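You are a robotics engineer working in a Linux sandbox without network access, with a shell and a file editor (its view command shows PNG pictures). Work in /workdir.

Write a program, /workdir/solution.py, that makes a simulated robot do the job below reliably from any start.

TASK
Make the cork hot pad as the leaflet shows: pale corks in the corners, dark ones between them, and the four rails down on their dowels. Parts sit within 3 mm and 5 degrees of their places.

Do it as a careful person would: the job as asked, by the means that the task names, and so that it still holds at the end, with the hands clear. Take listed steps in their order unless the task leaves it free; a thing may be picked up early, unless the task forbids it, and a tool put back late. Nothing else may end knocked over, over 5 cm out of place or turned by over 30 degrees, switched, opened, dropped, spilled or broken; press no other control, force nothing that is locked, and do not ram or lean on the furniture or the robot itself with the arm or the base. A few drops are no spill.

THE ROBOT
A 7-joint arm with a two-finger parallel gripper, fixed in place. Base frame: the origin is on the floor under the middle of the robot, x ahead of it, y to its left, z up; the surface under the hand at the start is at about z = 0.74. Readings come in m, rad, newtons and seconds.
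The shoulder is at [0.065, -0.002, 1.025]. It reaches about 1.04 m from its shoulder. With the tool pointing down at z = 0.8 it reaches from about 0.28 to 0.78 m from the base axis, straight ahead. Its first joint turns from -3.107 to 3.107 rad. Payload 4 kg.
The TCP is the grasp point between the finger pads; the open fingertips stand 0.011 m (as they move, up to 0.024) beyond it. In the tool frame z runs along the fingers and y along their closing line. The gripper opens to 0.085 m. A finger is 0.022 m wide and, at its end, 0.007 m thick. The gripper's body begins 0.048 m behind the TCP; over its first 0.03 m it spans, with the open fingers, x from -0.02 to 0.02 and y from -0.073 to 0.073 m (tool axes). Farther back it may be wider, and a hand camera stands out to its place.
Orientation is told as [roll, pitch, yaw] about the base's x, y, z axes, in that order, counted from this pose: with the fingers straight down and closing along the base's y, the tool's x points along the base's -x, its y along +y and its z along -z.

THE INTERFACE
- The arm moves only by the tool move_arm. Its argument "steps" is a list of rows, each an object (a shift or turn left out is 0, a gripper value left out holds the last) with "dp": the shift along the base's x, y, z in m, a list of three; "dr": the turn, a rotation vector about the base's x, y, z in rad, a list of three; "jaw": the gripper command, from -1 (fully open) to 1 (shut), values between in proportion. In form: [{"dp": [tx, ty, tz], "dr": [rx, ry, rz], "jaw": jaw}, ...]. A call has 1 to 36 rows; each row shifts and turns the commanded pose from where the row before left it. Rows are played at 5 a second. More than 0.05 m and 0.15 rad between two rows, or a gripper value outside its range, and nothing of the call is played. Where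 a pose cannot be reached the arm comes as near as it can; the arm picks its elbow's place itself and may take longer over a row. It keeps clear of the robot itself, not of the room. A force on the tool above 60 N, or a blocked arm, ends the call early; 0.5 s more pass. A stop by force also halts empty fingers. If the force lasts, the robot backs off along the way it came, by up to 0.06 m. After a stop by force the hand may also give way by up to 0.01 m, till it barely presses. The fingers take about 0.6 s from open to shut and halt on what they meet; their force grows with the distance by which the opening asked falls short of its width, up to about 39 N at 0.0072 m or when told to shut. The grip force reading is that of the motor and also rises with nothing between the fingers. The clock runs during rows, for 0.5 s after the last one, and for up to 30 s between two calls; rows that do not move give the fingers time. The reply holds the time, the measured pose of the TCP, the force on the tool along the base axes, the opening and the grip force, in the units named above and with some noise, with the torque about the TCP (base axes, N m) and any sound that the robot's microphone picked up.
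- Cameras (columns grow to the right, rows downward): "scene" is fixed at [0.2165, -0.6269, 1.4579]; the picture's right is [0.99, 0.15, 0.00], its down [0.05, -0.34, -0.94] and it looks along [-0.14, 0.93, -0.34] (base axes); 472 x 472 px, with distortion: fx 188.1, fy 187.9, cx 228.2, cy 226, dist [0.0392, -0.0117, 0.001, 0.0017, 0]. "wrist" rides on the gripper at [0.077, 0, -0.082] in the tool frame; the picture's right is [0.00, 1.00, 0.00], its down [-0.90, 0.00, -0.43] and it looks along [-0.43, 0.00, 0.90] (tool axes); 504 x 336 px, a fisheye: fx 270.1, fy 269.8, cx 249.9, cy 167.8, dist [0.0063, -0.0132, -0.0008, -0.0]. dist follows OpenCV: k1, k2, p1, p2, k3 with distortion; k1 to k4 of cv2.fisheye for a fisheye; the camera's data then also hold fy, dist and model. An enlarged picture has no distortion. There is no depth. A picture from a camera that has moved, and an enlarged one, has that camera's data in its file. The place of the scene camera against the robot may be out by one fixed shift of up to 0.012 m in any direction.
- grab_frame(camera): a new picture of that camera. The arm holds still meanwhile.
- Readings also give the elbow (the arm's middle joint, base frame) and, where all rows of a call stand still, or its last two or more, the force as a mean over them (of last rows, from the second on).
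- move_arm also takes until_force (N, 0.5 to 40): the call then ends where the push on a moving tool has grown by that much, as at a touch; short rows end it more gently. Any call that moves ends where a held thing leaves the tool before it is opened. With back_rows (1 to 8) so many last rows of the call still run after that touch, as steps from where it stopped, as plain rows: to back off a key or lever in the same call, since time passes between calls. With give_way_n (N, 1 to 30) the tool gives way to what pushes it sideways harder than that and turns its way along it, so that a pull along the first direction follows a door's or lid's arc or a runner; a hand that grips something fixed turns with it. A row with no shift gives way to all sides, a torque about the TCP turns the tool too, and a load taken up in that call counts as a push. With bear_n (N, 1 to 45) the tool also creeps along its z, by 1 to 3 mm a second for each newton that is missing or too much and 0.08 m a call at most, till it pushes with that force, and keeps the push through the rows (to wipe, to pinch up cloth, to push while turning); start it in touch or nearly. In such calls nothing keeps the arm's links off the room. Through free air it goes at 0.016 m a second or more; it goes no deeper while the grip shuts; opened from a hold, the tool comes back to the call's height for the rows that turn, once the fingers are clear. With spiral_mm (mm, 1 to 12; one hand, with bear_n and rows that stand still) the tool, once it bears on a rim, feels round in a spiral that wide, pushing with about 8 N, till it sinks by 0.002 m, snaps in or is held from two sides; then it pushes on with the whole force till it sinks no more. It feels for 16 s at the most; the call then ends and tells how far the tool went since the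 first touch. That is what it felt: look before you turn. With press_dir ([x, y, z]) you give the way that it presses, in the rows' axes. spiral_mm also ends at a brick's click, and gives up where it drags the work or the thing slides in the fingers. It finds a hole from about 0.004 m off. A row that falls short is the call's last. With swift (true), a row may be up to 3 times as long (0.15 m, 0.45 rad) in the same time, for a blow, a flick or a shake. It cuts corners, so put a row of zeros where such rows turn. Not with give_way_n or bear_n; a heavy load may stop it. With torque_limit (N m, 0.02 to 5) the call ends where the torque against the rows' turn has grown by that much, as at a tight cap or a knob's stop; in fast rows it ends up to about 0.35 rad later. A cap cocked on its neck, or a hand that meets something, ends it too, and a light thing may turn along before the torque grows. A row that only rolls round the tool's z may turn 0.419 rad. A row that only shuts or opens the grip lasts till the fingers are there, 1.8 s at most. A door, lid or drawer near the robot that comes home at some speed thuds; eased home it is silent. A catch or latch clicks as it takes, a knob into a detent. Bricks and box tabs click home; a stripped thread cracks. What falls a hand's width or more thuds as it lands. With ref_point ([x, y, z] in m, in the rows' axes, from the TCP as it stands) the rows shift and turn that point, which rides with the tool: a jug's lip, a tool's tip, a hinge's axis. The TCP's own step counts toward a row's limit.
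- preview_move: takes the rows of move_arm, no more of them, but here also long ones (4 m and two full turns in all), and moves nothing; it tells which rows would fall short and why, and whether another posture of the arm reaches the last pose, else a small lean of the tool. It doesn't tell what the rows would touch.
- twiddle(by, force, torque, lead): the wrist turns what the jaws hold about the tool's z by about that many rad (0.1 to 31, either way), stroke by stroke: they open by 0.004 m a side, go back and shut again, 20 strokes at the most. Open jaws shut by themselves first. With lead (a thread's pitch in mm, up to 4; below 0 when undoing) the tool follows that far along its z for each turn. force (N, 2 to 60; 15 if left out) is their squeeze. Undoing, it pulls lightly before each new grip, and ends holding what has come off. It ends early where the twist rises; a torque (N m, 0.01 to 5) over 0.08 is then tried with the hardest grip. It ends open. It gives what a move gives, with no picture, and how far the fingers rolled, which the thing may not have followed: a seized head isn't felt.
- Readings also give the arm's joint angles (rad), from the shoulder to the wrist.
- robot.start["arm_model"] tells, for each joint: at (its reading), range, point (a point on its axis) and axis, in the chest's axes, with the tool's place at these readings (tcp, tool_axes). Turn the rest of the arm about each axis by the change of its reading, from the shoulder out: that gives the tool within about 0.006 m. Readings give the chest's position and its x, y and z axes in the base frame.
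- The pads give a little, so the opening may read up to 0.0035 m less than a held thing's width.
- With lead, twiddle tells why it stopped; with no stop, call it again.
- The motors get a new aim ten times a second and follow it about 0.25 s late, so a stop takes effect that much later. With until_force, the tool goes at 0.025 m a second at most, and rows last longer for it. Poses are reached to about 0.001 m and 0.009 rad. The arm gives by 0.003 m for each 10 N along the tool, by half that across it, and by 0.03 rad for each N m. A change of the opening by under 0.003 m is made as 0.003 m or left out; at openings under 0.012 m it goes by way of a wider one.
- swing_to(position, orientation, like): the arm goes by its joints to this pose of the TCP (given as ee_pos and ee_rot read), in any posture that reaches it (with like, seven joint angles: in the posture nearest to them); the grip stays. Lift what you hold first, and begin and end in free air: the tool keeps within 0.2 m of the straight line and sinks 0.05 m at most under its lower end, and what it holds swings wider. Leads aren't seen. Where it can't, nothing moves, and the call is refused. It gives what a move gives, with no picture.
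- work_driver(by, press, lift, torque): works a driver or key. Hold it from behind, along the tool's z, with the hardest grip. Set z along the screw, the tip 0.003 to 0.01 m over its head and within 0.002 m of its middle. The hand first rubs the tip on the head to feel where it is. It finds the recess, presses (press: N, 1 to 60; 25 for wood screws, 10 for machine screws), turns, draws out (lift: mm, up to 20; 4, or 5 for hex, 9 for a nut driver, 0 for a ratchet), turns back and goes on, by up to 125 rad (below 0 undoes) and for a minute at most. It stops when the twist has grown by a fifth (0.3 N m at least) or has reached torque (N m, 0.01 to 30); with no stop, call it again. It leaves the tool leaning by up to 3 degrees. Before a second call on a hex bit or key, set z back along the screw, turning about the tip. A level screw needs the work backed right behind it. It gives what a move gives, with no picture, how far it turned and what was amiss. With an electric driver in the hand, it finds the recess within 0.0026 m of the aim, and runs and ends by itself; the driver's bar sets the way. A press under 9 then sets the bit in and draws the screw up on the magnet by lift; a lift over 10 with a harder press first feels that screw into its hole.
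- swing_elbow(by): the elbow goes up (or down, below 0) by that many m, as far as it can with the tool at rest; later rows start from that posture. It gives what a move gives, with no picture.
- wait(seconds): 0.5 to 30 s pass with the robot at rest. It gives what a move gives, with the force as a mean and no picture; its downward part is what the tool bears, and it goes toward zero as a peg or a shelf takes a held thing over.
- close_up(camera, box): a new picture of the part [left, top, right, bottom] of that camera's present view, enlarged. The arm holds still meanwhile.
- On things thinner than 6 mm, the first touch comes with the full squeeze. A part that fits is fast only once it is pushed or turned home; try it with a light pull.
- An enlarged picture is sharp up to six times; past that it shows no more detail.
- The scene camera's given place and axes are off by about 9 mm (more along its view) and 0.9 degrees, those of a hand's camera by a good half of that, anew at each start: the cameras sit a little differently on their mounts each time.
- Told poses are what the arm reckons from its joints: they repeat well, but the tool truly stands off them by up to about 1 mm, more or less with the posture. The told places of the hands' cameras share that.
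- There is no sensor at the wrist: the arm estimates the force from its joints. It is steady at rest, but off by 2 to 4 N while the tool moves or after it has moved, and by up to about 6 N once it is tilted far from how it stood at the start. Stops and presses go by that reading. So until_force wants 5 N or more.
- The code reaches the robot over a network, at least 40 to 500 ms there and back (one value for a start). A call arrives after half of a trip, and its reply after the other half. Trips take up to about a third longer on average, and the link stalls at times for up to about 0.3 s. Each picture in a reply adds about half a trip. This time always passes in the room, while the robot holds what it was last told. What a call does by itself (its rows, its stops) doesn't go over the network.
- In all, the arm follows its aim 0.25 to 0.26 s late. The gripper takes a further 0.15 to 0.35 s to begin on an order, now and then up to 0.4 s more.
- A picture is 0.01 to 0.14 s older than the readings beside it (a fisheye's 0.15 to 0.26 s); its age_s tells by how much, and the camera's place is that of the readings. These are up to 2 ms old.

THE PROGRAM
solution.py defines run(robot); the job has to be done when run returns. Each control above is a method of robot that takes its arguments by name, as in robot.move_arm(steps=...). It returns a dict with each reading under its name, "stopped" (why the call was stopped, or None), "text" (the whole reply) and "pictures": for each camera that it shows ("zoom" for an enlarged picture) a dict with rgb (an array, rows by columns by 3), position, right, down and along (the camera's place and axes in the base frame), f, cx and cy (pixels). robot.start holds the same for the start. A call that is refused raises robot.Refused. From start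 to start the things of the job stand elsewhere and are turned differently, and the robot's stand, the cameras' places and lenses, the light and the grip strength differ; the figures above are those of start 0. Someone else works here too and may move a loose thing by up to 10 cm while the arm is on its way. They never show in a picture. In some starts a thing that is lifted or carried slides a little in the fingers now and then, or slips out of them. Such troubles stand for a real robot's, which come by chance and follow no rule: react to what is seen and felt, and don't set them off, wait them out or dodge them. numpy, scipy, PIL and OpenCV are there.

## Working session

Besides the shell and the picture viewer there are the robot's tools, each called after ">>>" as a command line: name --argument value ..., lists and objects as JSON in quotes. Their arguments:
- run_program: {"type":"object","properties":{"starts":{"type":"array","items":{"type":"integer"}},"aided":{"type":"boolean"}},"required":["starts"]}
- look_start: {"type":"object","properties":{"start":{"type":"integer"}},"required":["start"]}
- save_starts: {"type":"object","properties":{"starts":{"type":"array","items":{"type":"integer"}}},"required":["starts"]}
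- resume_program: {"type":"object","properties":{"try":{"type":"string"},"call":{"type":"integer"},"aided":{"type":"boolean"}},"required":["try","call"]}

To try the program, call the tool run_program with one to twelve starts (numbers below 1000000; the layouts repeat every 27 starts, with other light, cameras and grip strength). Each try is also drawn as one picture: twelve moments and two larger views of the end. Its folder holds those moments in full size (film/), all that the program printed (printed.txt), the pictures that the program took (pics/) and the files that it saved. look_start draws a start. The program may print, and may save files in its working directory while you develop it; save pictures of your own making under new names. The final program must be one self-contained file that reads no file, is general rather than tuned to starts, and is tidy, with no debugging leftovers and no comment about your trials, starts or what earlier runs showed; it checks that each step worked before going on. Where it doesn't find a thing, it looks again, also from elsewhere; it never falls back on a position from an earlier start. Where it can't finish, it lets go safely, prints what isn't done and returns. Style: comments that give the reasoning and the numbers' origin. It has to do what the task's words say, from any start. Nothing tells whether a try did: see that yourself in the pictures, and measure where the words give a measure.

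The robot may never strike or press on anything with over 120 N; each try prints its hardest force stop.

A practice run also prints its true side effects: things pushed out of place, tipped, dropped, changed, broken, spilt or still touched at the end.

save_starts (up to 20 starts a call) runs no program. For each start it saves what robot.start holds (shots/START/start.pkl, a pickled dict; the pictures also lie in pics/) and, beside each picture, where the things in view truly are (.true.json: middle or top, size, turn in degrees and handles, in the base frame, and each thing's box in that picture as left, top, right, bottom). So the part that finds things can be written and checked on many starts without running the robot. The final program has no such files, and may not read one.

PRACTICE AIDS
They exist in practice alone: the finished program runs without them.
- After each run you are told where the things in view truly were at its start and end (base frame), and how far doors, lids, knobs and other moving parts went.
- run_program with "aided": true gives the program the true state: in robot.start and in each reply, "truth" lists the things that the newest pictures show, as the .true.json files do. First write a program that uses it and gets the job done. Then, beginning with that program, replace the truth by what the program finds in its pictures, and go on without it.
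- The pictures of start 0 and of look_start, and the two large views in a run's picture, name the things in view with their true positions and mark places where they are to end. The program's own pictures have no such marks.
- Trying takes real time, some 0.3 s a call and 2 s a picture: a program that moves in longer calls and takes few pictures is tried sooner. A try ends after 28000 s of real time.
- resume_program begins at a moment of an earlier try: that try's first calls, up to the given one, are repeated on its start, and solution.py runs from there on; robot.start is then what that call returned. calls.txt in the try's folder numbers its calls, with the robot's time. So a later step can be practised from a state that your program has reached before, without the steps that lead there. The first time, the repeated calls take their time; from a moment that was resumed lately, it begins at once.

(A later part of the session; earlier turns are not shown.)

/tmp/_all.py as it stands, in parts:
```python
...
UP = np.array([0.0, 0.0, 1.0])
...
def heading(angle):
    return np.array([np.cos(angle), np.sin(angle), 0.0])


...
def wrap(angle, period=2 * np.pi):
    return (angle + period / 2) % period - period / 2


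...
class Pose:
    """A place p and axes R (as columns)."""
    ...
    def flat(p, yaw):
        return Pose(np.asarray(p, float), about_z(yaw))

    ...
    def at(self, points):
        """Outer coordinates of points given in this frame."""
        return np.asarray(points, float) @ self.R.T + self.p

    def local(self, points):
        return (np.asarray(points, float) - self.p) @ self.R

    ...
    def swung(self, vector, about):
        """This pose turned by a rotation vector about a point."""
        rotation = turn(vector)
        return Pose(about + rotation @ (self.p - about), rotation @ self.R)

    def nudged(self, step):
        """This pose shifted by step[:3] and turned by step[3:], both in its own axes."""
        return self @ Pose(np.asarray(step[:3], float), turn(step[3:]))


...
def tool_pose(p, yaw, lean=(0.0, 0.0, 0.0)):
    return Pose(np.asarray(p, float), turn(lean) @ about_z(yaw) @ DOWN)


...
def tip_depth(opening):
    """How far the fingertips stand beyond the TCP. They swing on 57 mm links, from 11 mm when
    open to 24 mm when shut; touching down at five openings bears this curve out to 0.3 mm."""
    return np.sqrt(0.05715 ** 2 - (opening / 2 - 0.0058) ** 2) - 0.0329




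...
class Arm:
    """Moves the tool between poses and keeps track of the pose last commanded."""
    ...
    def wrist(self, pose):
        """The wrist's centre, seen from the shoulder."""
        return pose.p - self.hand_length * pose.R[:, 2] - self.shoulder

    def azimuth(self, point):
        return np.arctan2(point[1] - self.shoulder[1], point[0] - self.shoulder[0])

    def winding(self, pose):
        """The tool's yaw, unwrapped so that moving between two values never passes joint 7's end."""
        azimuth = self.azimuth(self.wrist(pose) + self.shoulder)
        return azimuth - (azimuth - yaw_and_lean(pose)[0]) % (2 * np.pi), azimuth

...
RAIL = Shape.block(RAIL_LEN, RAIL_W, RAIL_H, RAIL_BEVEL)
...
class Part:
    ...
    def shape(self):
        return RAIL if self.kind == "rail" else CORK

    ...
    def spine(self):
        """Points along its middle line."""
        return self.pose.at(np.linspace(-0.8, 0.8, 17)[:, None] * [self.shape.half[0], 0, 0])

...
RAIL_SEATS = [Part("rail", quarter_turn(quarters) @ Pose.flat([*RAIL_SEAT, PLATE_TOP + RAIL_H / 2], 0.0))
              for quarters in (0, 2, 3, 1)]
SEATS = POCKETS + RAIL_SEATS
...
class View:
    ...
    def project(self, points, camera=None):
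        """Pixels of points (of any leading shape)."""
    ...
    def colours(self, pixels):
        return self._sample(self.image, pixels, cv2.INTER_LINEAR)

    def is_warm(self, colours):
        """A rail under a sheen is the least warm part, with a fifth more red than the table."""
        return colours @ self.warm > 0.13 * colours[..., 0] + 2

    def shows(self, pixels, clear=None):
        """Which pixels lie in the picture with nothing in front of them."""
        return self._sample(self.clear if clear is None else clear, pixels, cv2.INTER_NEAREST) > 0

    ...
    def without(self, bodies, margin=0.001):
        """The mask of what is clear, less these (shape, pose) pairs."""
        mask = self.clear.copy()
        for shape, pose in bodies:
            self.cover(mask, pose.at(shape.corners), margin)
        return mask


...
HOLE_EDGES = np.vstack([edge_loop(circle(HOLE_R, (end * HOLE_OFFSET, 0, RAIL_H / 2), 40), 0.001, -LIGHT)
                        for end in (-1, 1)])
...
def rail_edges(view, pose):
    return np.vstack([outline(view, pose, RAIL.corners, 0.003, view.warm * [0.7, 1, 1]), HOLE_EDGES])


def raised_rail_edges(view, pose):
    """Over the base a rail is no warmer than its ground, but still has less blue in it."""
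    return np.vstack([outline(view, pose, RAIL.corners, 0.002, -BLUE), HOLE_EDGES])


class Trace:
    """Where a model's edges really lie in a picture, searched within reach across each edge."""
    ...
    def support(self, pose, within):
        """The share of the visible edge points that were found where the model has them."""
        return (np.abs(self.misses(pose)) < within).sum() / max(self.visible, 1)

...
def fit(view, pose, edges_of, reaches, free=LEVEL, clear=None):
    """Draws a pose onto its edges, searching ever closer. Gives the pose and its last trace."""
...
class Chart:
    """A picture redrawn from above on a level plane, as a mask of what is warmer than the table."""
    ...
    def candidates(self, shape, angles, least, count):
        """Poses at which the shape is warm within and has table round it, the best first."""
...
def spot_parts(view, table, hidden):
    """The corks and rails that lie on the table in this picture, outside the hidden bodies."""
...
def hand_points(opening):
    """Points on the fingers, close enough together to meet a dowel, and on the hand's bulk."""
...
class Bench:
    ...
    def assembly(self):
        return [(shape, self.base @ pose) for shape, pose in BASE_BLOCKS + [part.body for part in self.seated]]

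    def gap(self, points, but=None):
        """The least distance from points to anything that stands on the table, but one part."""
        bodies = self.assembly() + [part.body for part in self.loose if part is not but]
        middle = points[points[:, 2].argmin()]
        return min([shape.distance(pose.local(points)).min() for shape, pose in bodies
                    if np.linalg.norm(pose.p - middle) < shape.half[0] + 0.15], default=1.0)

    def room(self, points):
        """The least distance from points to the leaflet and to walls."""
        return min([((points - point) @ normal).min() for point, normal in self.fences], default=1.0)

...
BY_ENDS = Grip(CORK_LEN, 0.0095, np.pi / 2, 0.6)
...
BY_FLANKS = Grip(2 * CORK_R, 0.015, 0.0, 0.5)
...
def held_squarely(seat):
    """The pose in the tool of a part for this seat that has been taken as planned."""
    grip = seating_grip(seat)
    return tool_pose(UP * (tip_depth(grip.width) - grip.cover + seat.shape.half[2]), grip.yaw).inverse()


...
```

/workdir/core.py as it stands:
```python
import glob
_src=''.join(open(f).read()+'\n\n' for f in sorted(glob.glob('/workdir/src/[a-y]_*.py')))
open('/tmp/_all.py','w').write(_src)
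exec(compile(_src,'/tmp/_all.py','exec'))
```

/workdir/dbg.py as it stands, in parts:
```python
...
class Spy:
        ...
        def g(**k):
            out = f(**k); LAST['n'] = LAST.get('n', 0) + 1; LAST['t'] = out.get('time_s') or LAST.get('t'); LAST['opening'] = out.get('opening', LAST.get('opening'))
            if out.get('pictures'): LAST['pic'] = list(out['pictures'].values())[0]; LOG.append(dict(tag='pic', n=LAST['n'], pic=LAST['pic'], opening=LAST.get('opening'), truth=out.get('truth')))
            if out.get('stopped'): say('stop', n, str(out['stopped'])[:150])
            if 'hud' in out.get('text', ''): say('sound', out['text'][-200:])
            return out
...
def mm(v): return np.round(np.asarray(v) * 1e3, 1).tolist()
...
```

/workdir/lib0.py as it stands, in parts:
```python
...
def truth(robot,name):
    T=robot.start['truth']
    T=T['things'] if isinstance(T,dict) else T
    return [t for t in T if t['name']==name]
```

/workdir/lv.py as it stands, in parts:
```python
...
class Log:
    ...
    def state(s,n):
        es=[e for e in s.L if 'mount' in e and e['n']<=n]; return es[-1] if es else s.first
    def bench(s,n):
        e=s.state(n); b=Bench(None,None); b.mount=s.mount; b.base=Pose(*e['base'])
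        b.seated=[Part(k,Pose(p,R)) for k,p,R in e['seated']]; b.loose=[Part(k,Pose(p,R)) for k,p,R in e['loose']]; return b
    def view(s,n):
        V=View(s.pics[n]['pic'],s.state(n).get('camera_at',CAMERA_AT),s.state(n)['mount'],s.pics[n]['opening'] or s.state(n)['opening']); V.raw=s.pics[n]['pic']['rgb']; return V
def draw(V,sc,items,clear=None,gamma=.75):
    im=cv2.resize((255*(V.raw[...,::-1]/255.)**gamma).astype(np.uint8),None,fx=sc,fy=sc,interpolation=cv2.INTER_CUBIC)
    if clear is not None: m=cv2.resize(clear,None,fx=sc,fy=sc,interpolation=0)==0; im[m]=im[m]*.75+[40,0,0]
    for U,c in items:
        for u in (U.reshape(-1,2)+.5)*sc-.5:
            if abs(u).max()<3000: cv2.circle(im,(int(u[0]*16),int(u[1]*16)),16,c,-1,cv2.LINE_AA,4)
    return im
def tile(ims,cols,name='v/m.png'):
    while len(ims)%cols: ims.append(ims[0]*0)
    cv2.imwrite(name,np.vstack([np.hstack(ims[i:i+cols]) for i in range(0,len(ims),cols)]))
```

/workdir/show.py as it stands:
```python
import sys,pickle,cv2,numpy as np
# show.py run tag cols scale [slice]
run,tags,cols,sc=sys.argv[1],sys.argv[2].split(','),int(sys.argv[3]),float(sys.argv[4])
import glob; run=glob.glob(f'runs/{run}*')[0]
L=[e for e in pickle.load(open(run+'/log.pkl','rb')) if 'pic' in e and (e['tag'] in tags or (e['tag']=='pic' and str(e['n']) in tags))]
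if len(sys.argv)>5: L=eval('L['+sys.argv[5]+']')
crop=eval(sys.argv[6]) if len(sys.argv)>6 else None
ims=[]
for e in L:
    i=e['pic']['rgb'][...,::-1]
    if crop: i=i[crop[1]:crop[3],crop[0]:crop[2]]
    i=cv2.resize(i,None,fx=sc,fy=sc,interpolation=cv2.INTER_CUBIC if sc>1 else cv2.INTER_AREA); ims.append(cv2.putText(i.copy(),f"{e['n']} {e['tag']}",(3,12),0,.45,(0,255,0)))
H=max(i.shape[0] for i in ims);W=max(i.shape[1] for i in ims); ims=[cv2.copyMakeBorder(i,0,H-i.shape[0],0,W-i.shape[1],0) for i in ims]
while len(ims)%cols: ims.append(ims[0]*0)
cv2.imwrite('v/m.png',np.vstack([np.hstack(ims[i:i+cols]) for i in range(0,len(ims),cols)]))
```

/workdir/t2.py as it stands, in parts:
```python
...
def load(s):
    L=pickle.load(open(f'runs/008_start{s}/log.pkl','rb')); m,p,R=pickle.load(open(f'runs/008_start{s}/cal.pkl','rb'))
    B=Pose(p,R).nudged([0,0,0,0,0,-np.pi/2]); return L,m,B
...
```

```bash
cd /workdir && cat >> lv.py <<'E'
def full_bench(L,n,start):
    b=L.bench(n); e=L.state(n)
    class R: pass
    R.start=pickle.load(open(f'shots/{start%27}/start.pkl','rb')); b.arm=Arm(R)
    b.fences=e['fences']; b.borders=[Pose(*x) for x in e['borders']]; b.camera_places=[e['camera_at']]
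    b.seated=[s for s in SEATS if any(np.allclose(s.pose.p,p) for k,p,R_ in e['seated'])]
    return b
E
cat > t21.py <<'E'
from lv import *
L=Log('016_start54'); B=full_bench(L,129,54); A=B.arm
part=[p for p in B.loose if p.kind=='pale'][0]
print([(p.kind,mm(B.base.local(p.pose.p)),round(np.degrees(p.pose.yaw-B.base.yaw))) for p in B.loose if np.linalg.norm(p.pose.p-part.pose.p)<.13])
for grip in (BY_FLANKS,BY_ENDS):
  depth = tip_depth(grip.width) - grip.cover + part.shape.half[2]
  for flip in (0,np.pi):
    tool=tool_pose(part.pose.p+UP*depth,part.pose.yaw+grip.yaw+flip); axis=tool.R[:,1]; axis=axis*np.copysign(1,axis@np.cross(heading(A.azimuth(part.pose.p)),UP))
    for lean in (0,.2,.3,.4,.5,.6):
        t=tool.swung(axis*lean,part.pose.p); pts=t.at(hand_points(grip.width+.01)); y,a=A.winding(t)
        print(grip.width,round(flip),lean,mm(np.linalg.norm(A.wrist(t))),round(np.degrees(wrap(y-a))),mm(B.room(pts)),mm(B.gap(pts,but=part)),mm(pts[:,2].min()-B.table))
E
python3 t21.py; python3 show.py 016_start54 161,139 2 1.3
```

```text
[('dark', [-241.4, -13.9, 10.5], 173), ('pale', [-257.6, 84.6, 10.5], 117)]
0.021 0 0 792.5 5 4.5 63.9 6.6
0.021 0 0.2 727.0 5 5.1 46.9 4.5
0.021 0 0.3 694.9 5 5.5 36.8 3.6
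0.021 0 0.4 663.6 5 6.1 27.2 2.7
0.021 0 0.5 633.6 6 6.7 16.9 1.8
0.021 0 0.6 605.6 6 7.4 8.4 1.1
0.021 3 0 792.5 -175 -33.8 63.9 6.6
0.021 3 0.2 727.0 -175 -10.9 55.9 4.5
0.021 3 0.3 694.9 -175 1.1 51.5 3.6
0.021 3 0.4 663.6 -175 6.1 47.2 2.7
0.021 3 0.5 633.6 -174 6.7 42.1 1.8
0.021 3 0.6 605.6 -174 7.4 33.4 1.1
0.045 0 0 792.7 95 -12.8 44.6 13.3
0.045 0 0.2 789.7 90 -11.2 42.9 11.0
0.045 0 0.3 790.0 87 -10.5 39.5 9.9
0.045 0 0.4 791.5 85 -9.8 35.7 8.8
0.045 0 0.5 794.1 83 -11.2 32.1 7.7
0.045 0 0.6 797.8 81 -34.3 28.7 6.6
0.045 3 0 792.7 -85 -12.8 44.6 13.3
0.045 3 0.2 789.7 -90 -11.2 42.9 11.0
0.045 3 0.3 790.0 -93 -10.5 39.5 9.9
0.045 3 0.4 791.5 -95 -9.8 35.7 8.8
0.045 3 0.5 794.1 -97 -11.2 32.1 7.7
0.045 3 0.6 797.8 -99 -34.3 28.7 6.6
```

View /workdir/v/m.png

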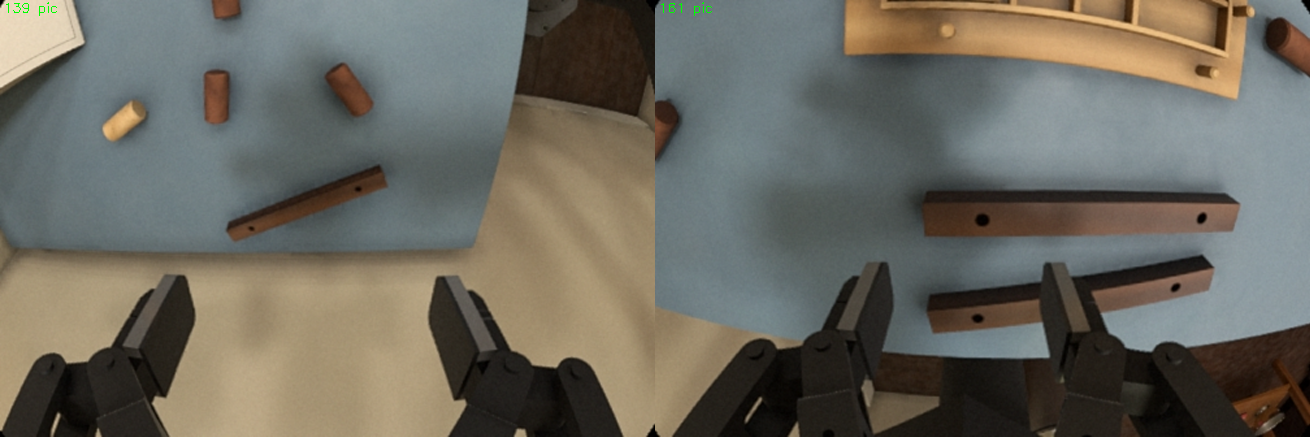

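```bash
cd /workdir && cat > t21.py <<'E'
from lv import *
for d in sorted(glob.glob('runs/01[56]_*')):
    L=Log(d[5:]); e=[e for e in L.L if e['tag']=='surveyed'][0]; b=Pose(*e['base'])
    print(d[5:],[(mm(b.local(p)[:2]),round(np.degrees(wrap(Pose(p,R).yaw-b.yaw)),1)) for p,R in e['borders']], round(np.degrees(b.yaw),1), [round(np.degrees(Pose(p,R).yaw),1) for p,R in e['borders']])
L=Log('016_start54'); B=full_bench(L,129,54); A=B.arm
part=[p for p in B.loose if p.kind=='pale'][0]
tool=tool_pose(part.pose.p+UP*.018,part.pose.yaw); pts=tool.at(hand_points(.031))
for p,n in B.fences: d=(pts-p)@n; print(mm(d.min()),mm(B.base.local(pts[d.argmin()])),mm(B.base.local(p)),n@B.base.R)
E
python3 t21.py | sed 's/np.float64//g'
```

```text
015_start15 [([0.1, 164.1], (-87.6)), ([-410.3, 0.2], (-4.5)), ([0.2, -278.9], (85.6))] -40.6 [(-128.2), (-45.1), (45.0)]
015_start6 [([-0.2, 156.2], (-88.0)), ([-411.8, -0.7], (-2.2)), ([0.0, -271.9], (87.7))] -42.7 [(-130.7), (-44.9), (45.0)]
016_start54 [([-0.3, 147.7], (-80.4)), ([-433.2, -0.1], (0.0)), ([-0.1, -288.9], (90.0))] -45.8 [(-126.2), (-45.8), (44.2)]
016_start55 [([-0.1, 181.6], (-86.5)), ([-427.6, -0.1], (2.5)), ([0.1, -286.7], (92.4))] -47.7 [(-134.2), (-45.2), (44.7)]
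016_start59 [([0.4, 166.3], (-94.1)), ([-408.6, -0.5], (0.0)), ([0.4, -271.6], (89.1))] -44.4 [(-138.4), (-44.4), (44.8)]
016_start61 [([0.3, 142.3], (-93.6)), ([-426.4, 0.3], (-2.2)), ([0.3, -301.1], (87.8))] -42.9 [(-136.5), (-45.2), (44.9)]
016_start62 [([-0.0, 180.3], (-101.0)), ([-422.6, -0.1], (-7.5)), ([-0.0, -263.0], (82.4))] -37.5 [(-138.5), (-45.0), (44.9)]
016_start63 [([-0.3, 160.0], (-90.0)), ([-450.1, -0.2], (-3.3)), ([-0.1, -281.2], (86.6))] -41.6 [(-131.5), (-44.9), (45.0)]
016_start64 [([0.3, 186.7], (-99.3)), ([-449.5, -0.0], (-3.3)), ([0.3, -280.8], (86.9))] -41.8 [(-141.1), (-45.1), (45.1)]
016_start65 [([-0.2, 438.7], (-90.0)), ([-414.1, -0.5], (-2.5)), ([0.1, -249.7], (87.5))] -42.5 [(-132.5), (-45.0), (45.0)]
3.8 [-242.8, 104.7, 5.1] [-0.4, 147.7, -0.0] [ 0.15 -0.88  0.45]
120.7 [-312.6, 78.6, 77.1] [-433.2, -0.2, -0.0] [1. 0. 0.]
```

```bash
cd /workdir && cat > t22.py <<'E'
from lv import *
import sys
ims=[]
for run in sys.argv[1:]:
    L=Log(run); e=[e for e in L.L if e['tag']=='surveyed'][0]; b=Pose(*e['base'])
    ns=[n for n in L.pics if n<e['n']][-14:]
    xs=np.arange(-.5,.65,.0025); ys=np.arange(.5,-.33,-.0025)
    G=b.at(np.stack(np.meshgrid(xs,ys,[0.]),-1)[:,:,0]); best=np.full(G.shape[:2],9.); im=np.zeros(G.shape,np.uint8); bare=np.zeros(G.shape[:2],bool)
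    for n in ns:
        V=L.view(n); V.camera=V.told.nudged(e['mount']); px=V.project(G); c=V.colours(px); sh=V.shows(px)
        s=np.linalg.norm((G-V.camera.p)[...,:2],axis=-1)/(V.camera.p[2]-b.p[2]); m=sh&(s<best); im[m]=c[m]; best[m]=s[m]
        bare|=sh&~V.is_warm(c)&(c[...,2]>50)
    im=im[...,::-1].copy(); cs,_=cv2.findContours(bare.astype(np.uint8),cv2.RETR_LIST,cv2.CHAIN_APPROX_NONE); cv2.drawContours(im,cs,-1,(0,255,0),1)
    ims.append(cv2.putText(im,run,(3,14),0,.5,(0,255,255)))
tile(ims,3)
E
python3 t22.py 016_start54 016_start55 016_start62 016_start64 016_start65 016_start61
```

```text
(no output)
```

View /workdir/v/m.png

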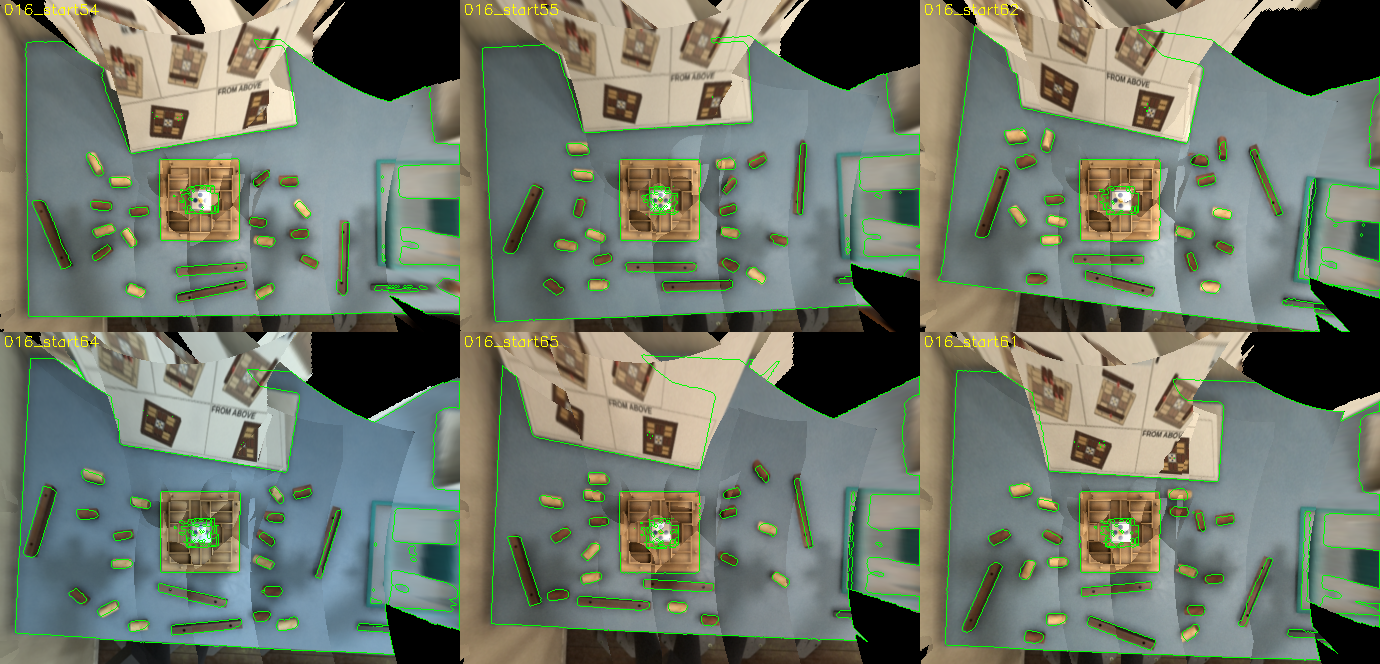

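```bash
cd /workdir && cat > t23.py <<'E'
from lv import *
import sys
L=Log('016_start55'); truth=Pose.flat([.188,.738,.748],np.radians(18)); ims=[]
for n in L.pics:
    V=L.view(n); px=V.project(truth.at(RAIL.corners))
    if V.shows(V.project(Part('rail',truth).spine())).mean()<.8: continue
    B=L.bench(n); clear=V.without(B.assembly(),.002); ch=Chart(V,B.table+.008,.002,clear,slant=1.1)
    c=[g for g in ch.candidates(RAIL,np.radians(np.arange(0,180,4)),.3,24) if np.linalg.norm(g.p-truth.p)<.05]
    p,t=fit(V,truth,rail_edges,(.006,.004,.0025),clear=clear)
    sl=np.linalg.norm((truth.p-V.camera.p)[:2])/(V.camera.p[2]-.748)
    print(n,round(sl,2),len(c),[mm(truth.local(g.p)[:2]) for g in c[:2]],round(t.support(p,.0013),2),round(t.visible/t.total,2),round(Trace(V,p,HOLE_EDGES,.002,clear).support(p,.001),2), V.is_warm(V.colours(V.project(Part('rail',truth).spine()))).mean().round(2))
    if sl<.75 and len(ims)<2: ims.append(draw(V,1.5,[(V.project(p.at(rail_edges(V,p)[::3,:3])),(0,255,0))]))
tile(ims,2)
E
python3 t23.py | tail -30
```

```text
20 2.05 0 [] 0.73 1.0 0.25 1.0
26 1.41 0 [] 0.86 1.0 0.43 1.0
28 0.88 4 [[-0.9, -6.8], [-4.8, 7.1]] 0.97 0.82 0.89 1.0
30 0.66 1 [[0.2, -1.6]] 0.99 1.0 0.8 1.0
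39 1.22 0 [] 1.0 0.99 0.98 1.0
45 2.04 0 [] 0.98 0.95 0.86 1.0
50 2.05 0 [] 0.97 0.95 0.84 1.0
52 0.72 3 [[-2.1, -0.9], [-27.4, -1.1]] 1.0 0.91 0.93 1.0
58 2.01 0 [] 0.98 0.69 0.68 1.0
63 2.01 0 [] 0.98 0.67 0.86 1.0
237 0.97 2 [[-3.5, -5.6], [40.8, -5.3]] 1.0 0.83 0.92 0.94
314 1.44 0 [] 0.88 0.91 0.5 1.0
318 0.7 1 [[0.1, -0.1]] 0.94 1.0 0.75 1.0
328 0.93 4 [[-0.3, -5.9], [1.5, 6.1]] 0.99 1.0 1.0 1.0
355 1.44 0 [] 0.88 0.9 0.5 1.0
359 0.7 1 [[1.0, 3.7]] 0.98 1.0 0.7 1.0
369 0.93 3 [[0.5, -5.8], [2.3, 6.3]] 0.93 1.0 0.82 1.0
375 1.42 0 [] 0.86 1.0 0.5 1.0
377 0.9 5 [[0.4, -5.6], [-2.3, 5.7]] 0.96 1.0 0.93 1.0
379 0.7 1 [[-1.6, -1.2]] 0.99 1.0 0.77 1.0
```

View /workdir/v/m.png

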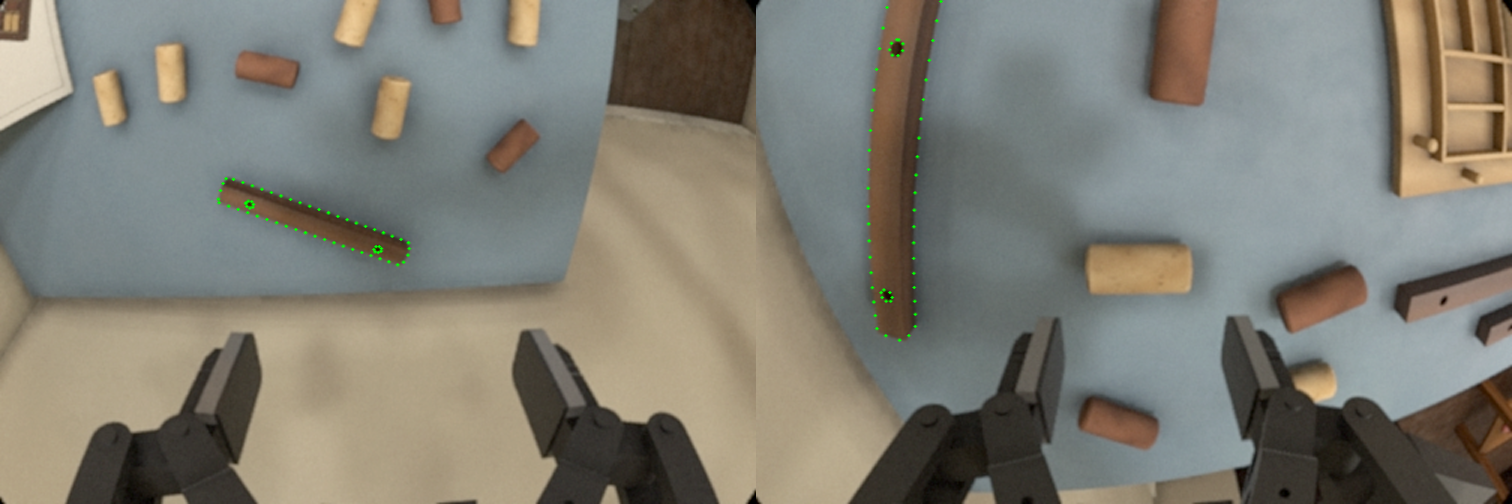

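```bash
cd /workdir && sed -i 's/np.arange(0,180,4)),.3,24/np.arange(0,180,4)),.5,24/' t23.py && python3 t23.py | awk '{print $1,$2,$3}' | tr '\n' ';'; cat > t24.py <<'E'
from lv import *
import sys
ims=[]
for a in sys.argv[3:]:
    run,n=a.split(':'); L=Log(run); n=min(k for k in L.pics if k>=int(n)); V=L.view(n)
    ims.append(cv2.putText(draw(V,float(sys.argv[2]),[]),f'{run} {n}',(3,14),0,.5,(0,255,255)))
tile(ims,int(sys.argv[1]))
E
python3 t24.py 3 1 016_start61:96 016_start61:103 016_start62:142 016_start64:191 016_start65:276 016_start65:337 016_start64:321 016_start64:347 016_start64:465
```

```text
20 2.05 0;26 1.41 0;28 0.88 2;30 0.66 1;39 1.22 0;45 2.04 0;50 2.05 0;52 0.72 3;58 2.01 0;63 2.01 0;237 0.97 1;314 1.44 0;318 0.7 1;328 0.93 2;355 1.44 0;359 0.7 1;369 0.93 2;375 1.42 0;377 0.9 2;379 0.7 1;
```

View /workdir/v/m.png

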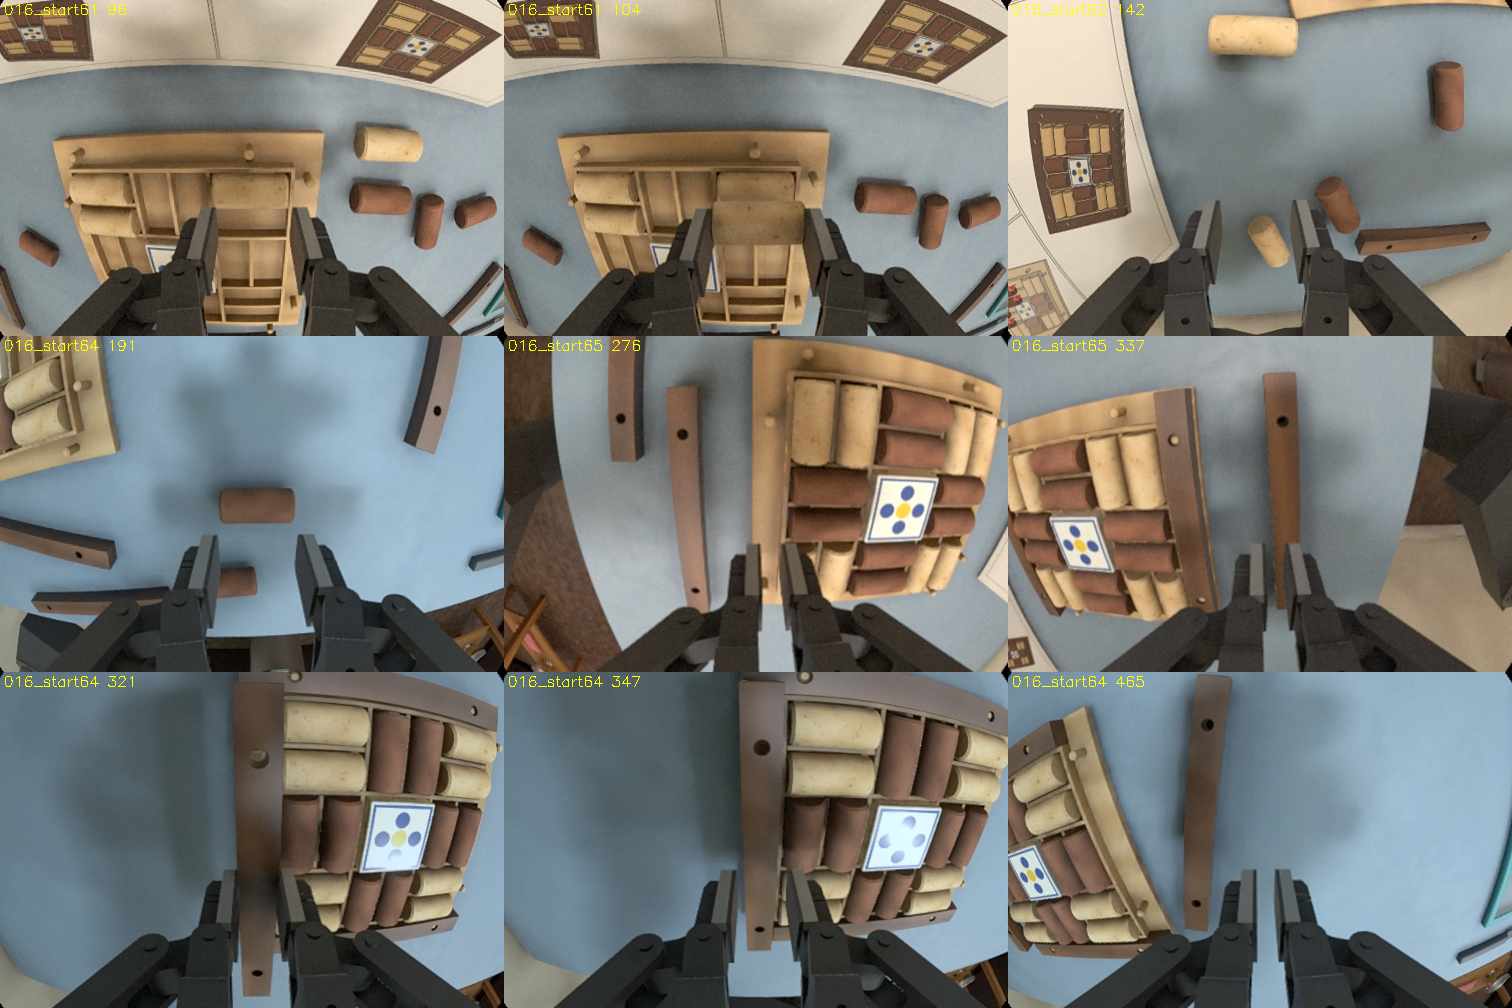

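```bash
cd /workdir && cat > t25.py <<'E'
from lv import *
L=Log('016_start55'); truth=Pose.flat([.188,.738,.748],np.radians(18))
for n in (28,30,318,379):
    V=L.view(n); B=L.bench(n); ps=spot_parts(V,B.table,B.assembly())
    print(n,[(p.kind,mm(truth.local(p.pose.p)[:2])) for p in ps if np.linalg.norm(p.pose.p-truth.p)<.1])
for e in L.L:
    if 'loose' in e and e['n'] in (36,40,53,319,330,345): print(e['n'],e['tag'],[mm(p[:2]) for k,p,R in e['loose'] if k=='rail'])
E
python3 t25.py; sed -n '/^31[0-9] /,$p' runs/016_start55/log.txt | grep -v side | cut -c1-130 | head -24; echo; awk '$1>=312 && $1<=350' runs/016_start64/log.txt | cut -c1-130
```

```text
28 [('rail', [0.2, -0.9])]
30 [('rail', [-0.0, -1.1])]
318 [('rail', [0.4, -1.1])]
379 [('rail', [-0.2, -1.1])]
36 surveyed [[721.6, 295.3], [328.2, 408.5], [188.3, 736.9]]
345 after [[187.6, 737.1]]

313 t473.2 shifted rail [-392.7, 24.1, 8.0] w 18.0 lean 0.0 play 10.0 open 28.0 F [ 1.3 -4.   2.2] err [5.6, -10.4, 51.6]
315 t474.4 side (0, 0.0) [0.0, 0.0, 0.0]
318 t480.6 gripped rail [-382.3, 20.1, 8.0] w 18.0 lean 0.0 play 10.0 open 18.1 F [ 0.7  -0.87  1.09] err [0.5, -0.2, -1.0]
321 t485.4 track (110, 0.96, 1.6) ([-0.4, 0.1, 0.0], -0.07)
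321 t485.4 hover True [493.5, 326.6, 739.3] -41.92
321 t485.4 rail in hand [-6.5, 0.0, 0.8] [-0.   -4.09 -0.  ] 0.36
323 t487.1 rail in hand [0.1, -0.0, -0.0] [-0.  0. -0.] 0.26
323 t487.1 track (88, 0.84, 0.6) ([0.5, -0.3, 0.0], 0.18)
326 t491.8 down [-88.5, -9.0, 18.0] tip 34.1 lean 0.0 err [-1.1, 0.6, 2.8] F [-2.49 -3.74  9.9 ] open 18.1
327 t495.6 down [-88.5, -9.0, 18.0] tip 34.0 lean 0.0 err [-0.0, 0.7, 2.7] F [-0.31 -2.65  8.7 ] open 18.1
328 t499.4 down [-88.5, -9.0, 18.0] tip 33.9 lean 0.0 err [0.1, 0.6, 2.6] F [ 0.51 -2.11  8.96] open 18.1
329 t503.1 down [-88.5, -9.0, 18.0] tip 34.0 lean 0 err [1.0, -0.1, 2.7] F [ 2.39 -2.56  7.28] open 18.1
332 t505.4 track (100, 0.7, 1.3) ([0.0, 0.2, 0.0], -0.13)
332 t505.4 hover False [493.6, 326.0, 739.3] -41.74
336 t511.3 track (205, 0.98, 15.9) ([-2.0, 1.2, 0.0], -0.11)
338 t513.1 track (100, 0.75, 1.2) ([0.3, -0.1, 0.0], -0.12)
338 t513.1 hover True [493.7, 326.2, 739.3] -41.97
338 t513.1 rail in hand [0.7, 0.0, -0.1] [ 0. -4.  0.] 0.37
340 t515.3 rail in hand [-0.2, 0.0, -0.0] [ 0. -0. -0.] 0.27
340 t515.3 track (85, 0.96, 0.4) ([-0.1, -0.2, 0.0], -0.0)
343 t519.5 down [-88.5, -9.0, 18.0] tip 33.4 lean 0.0 err [-0.3, 0.4, 1.1] F [-0.16 -3.44  4.39] open 18.1
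347 t523.7 track (147, 0.48, 14.5) ([-1.9, 0.2, 0.0], -0.09)
347 t523.7 rail look 1.0 0.134
347 t523.7 seen False None
350 t527.9 stop move_arm stopped in row 4: the force on the tool changed by as much as was asked; the commanded pose now lies on t
350 t527.9 touched 14.8 12 F [ 0.9 -4.1  0.7]
```

```bash
cd /workdir && cat > t26.py <<'E'
from lv import *
import sys
ims=[]
for a in sys.argv[1:]:
    run,n=a.split(':'); L=Log(run); V=L.view(int(n)); g=V.tool@held_squarely(RAIL_SEATS[0]); E=raised_rail_edges(V,g)
    im=draw(V,2.2,[(V.project(g.at(E[::2,:3])),(0,255,0))],gamma=.6)[:,430:690]
    ims.append(cv2.putText(im.copy(),a[4:],(3,14),0,.5,(0,255,255)))
tile(ims,len(ims))
E
python3 t26.py 016_start64:321 016_start64:323 016_start64:338 016_start55:336 016_start55:338 016_start64:422 016_start59:332
```

```text
(no output)
```

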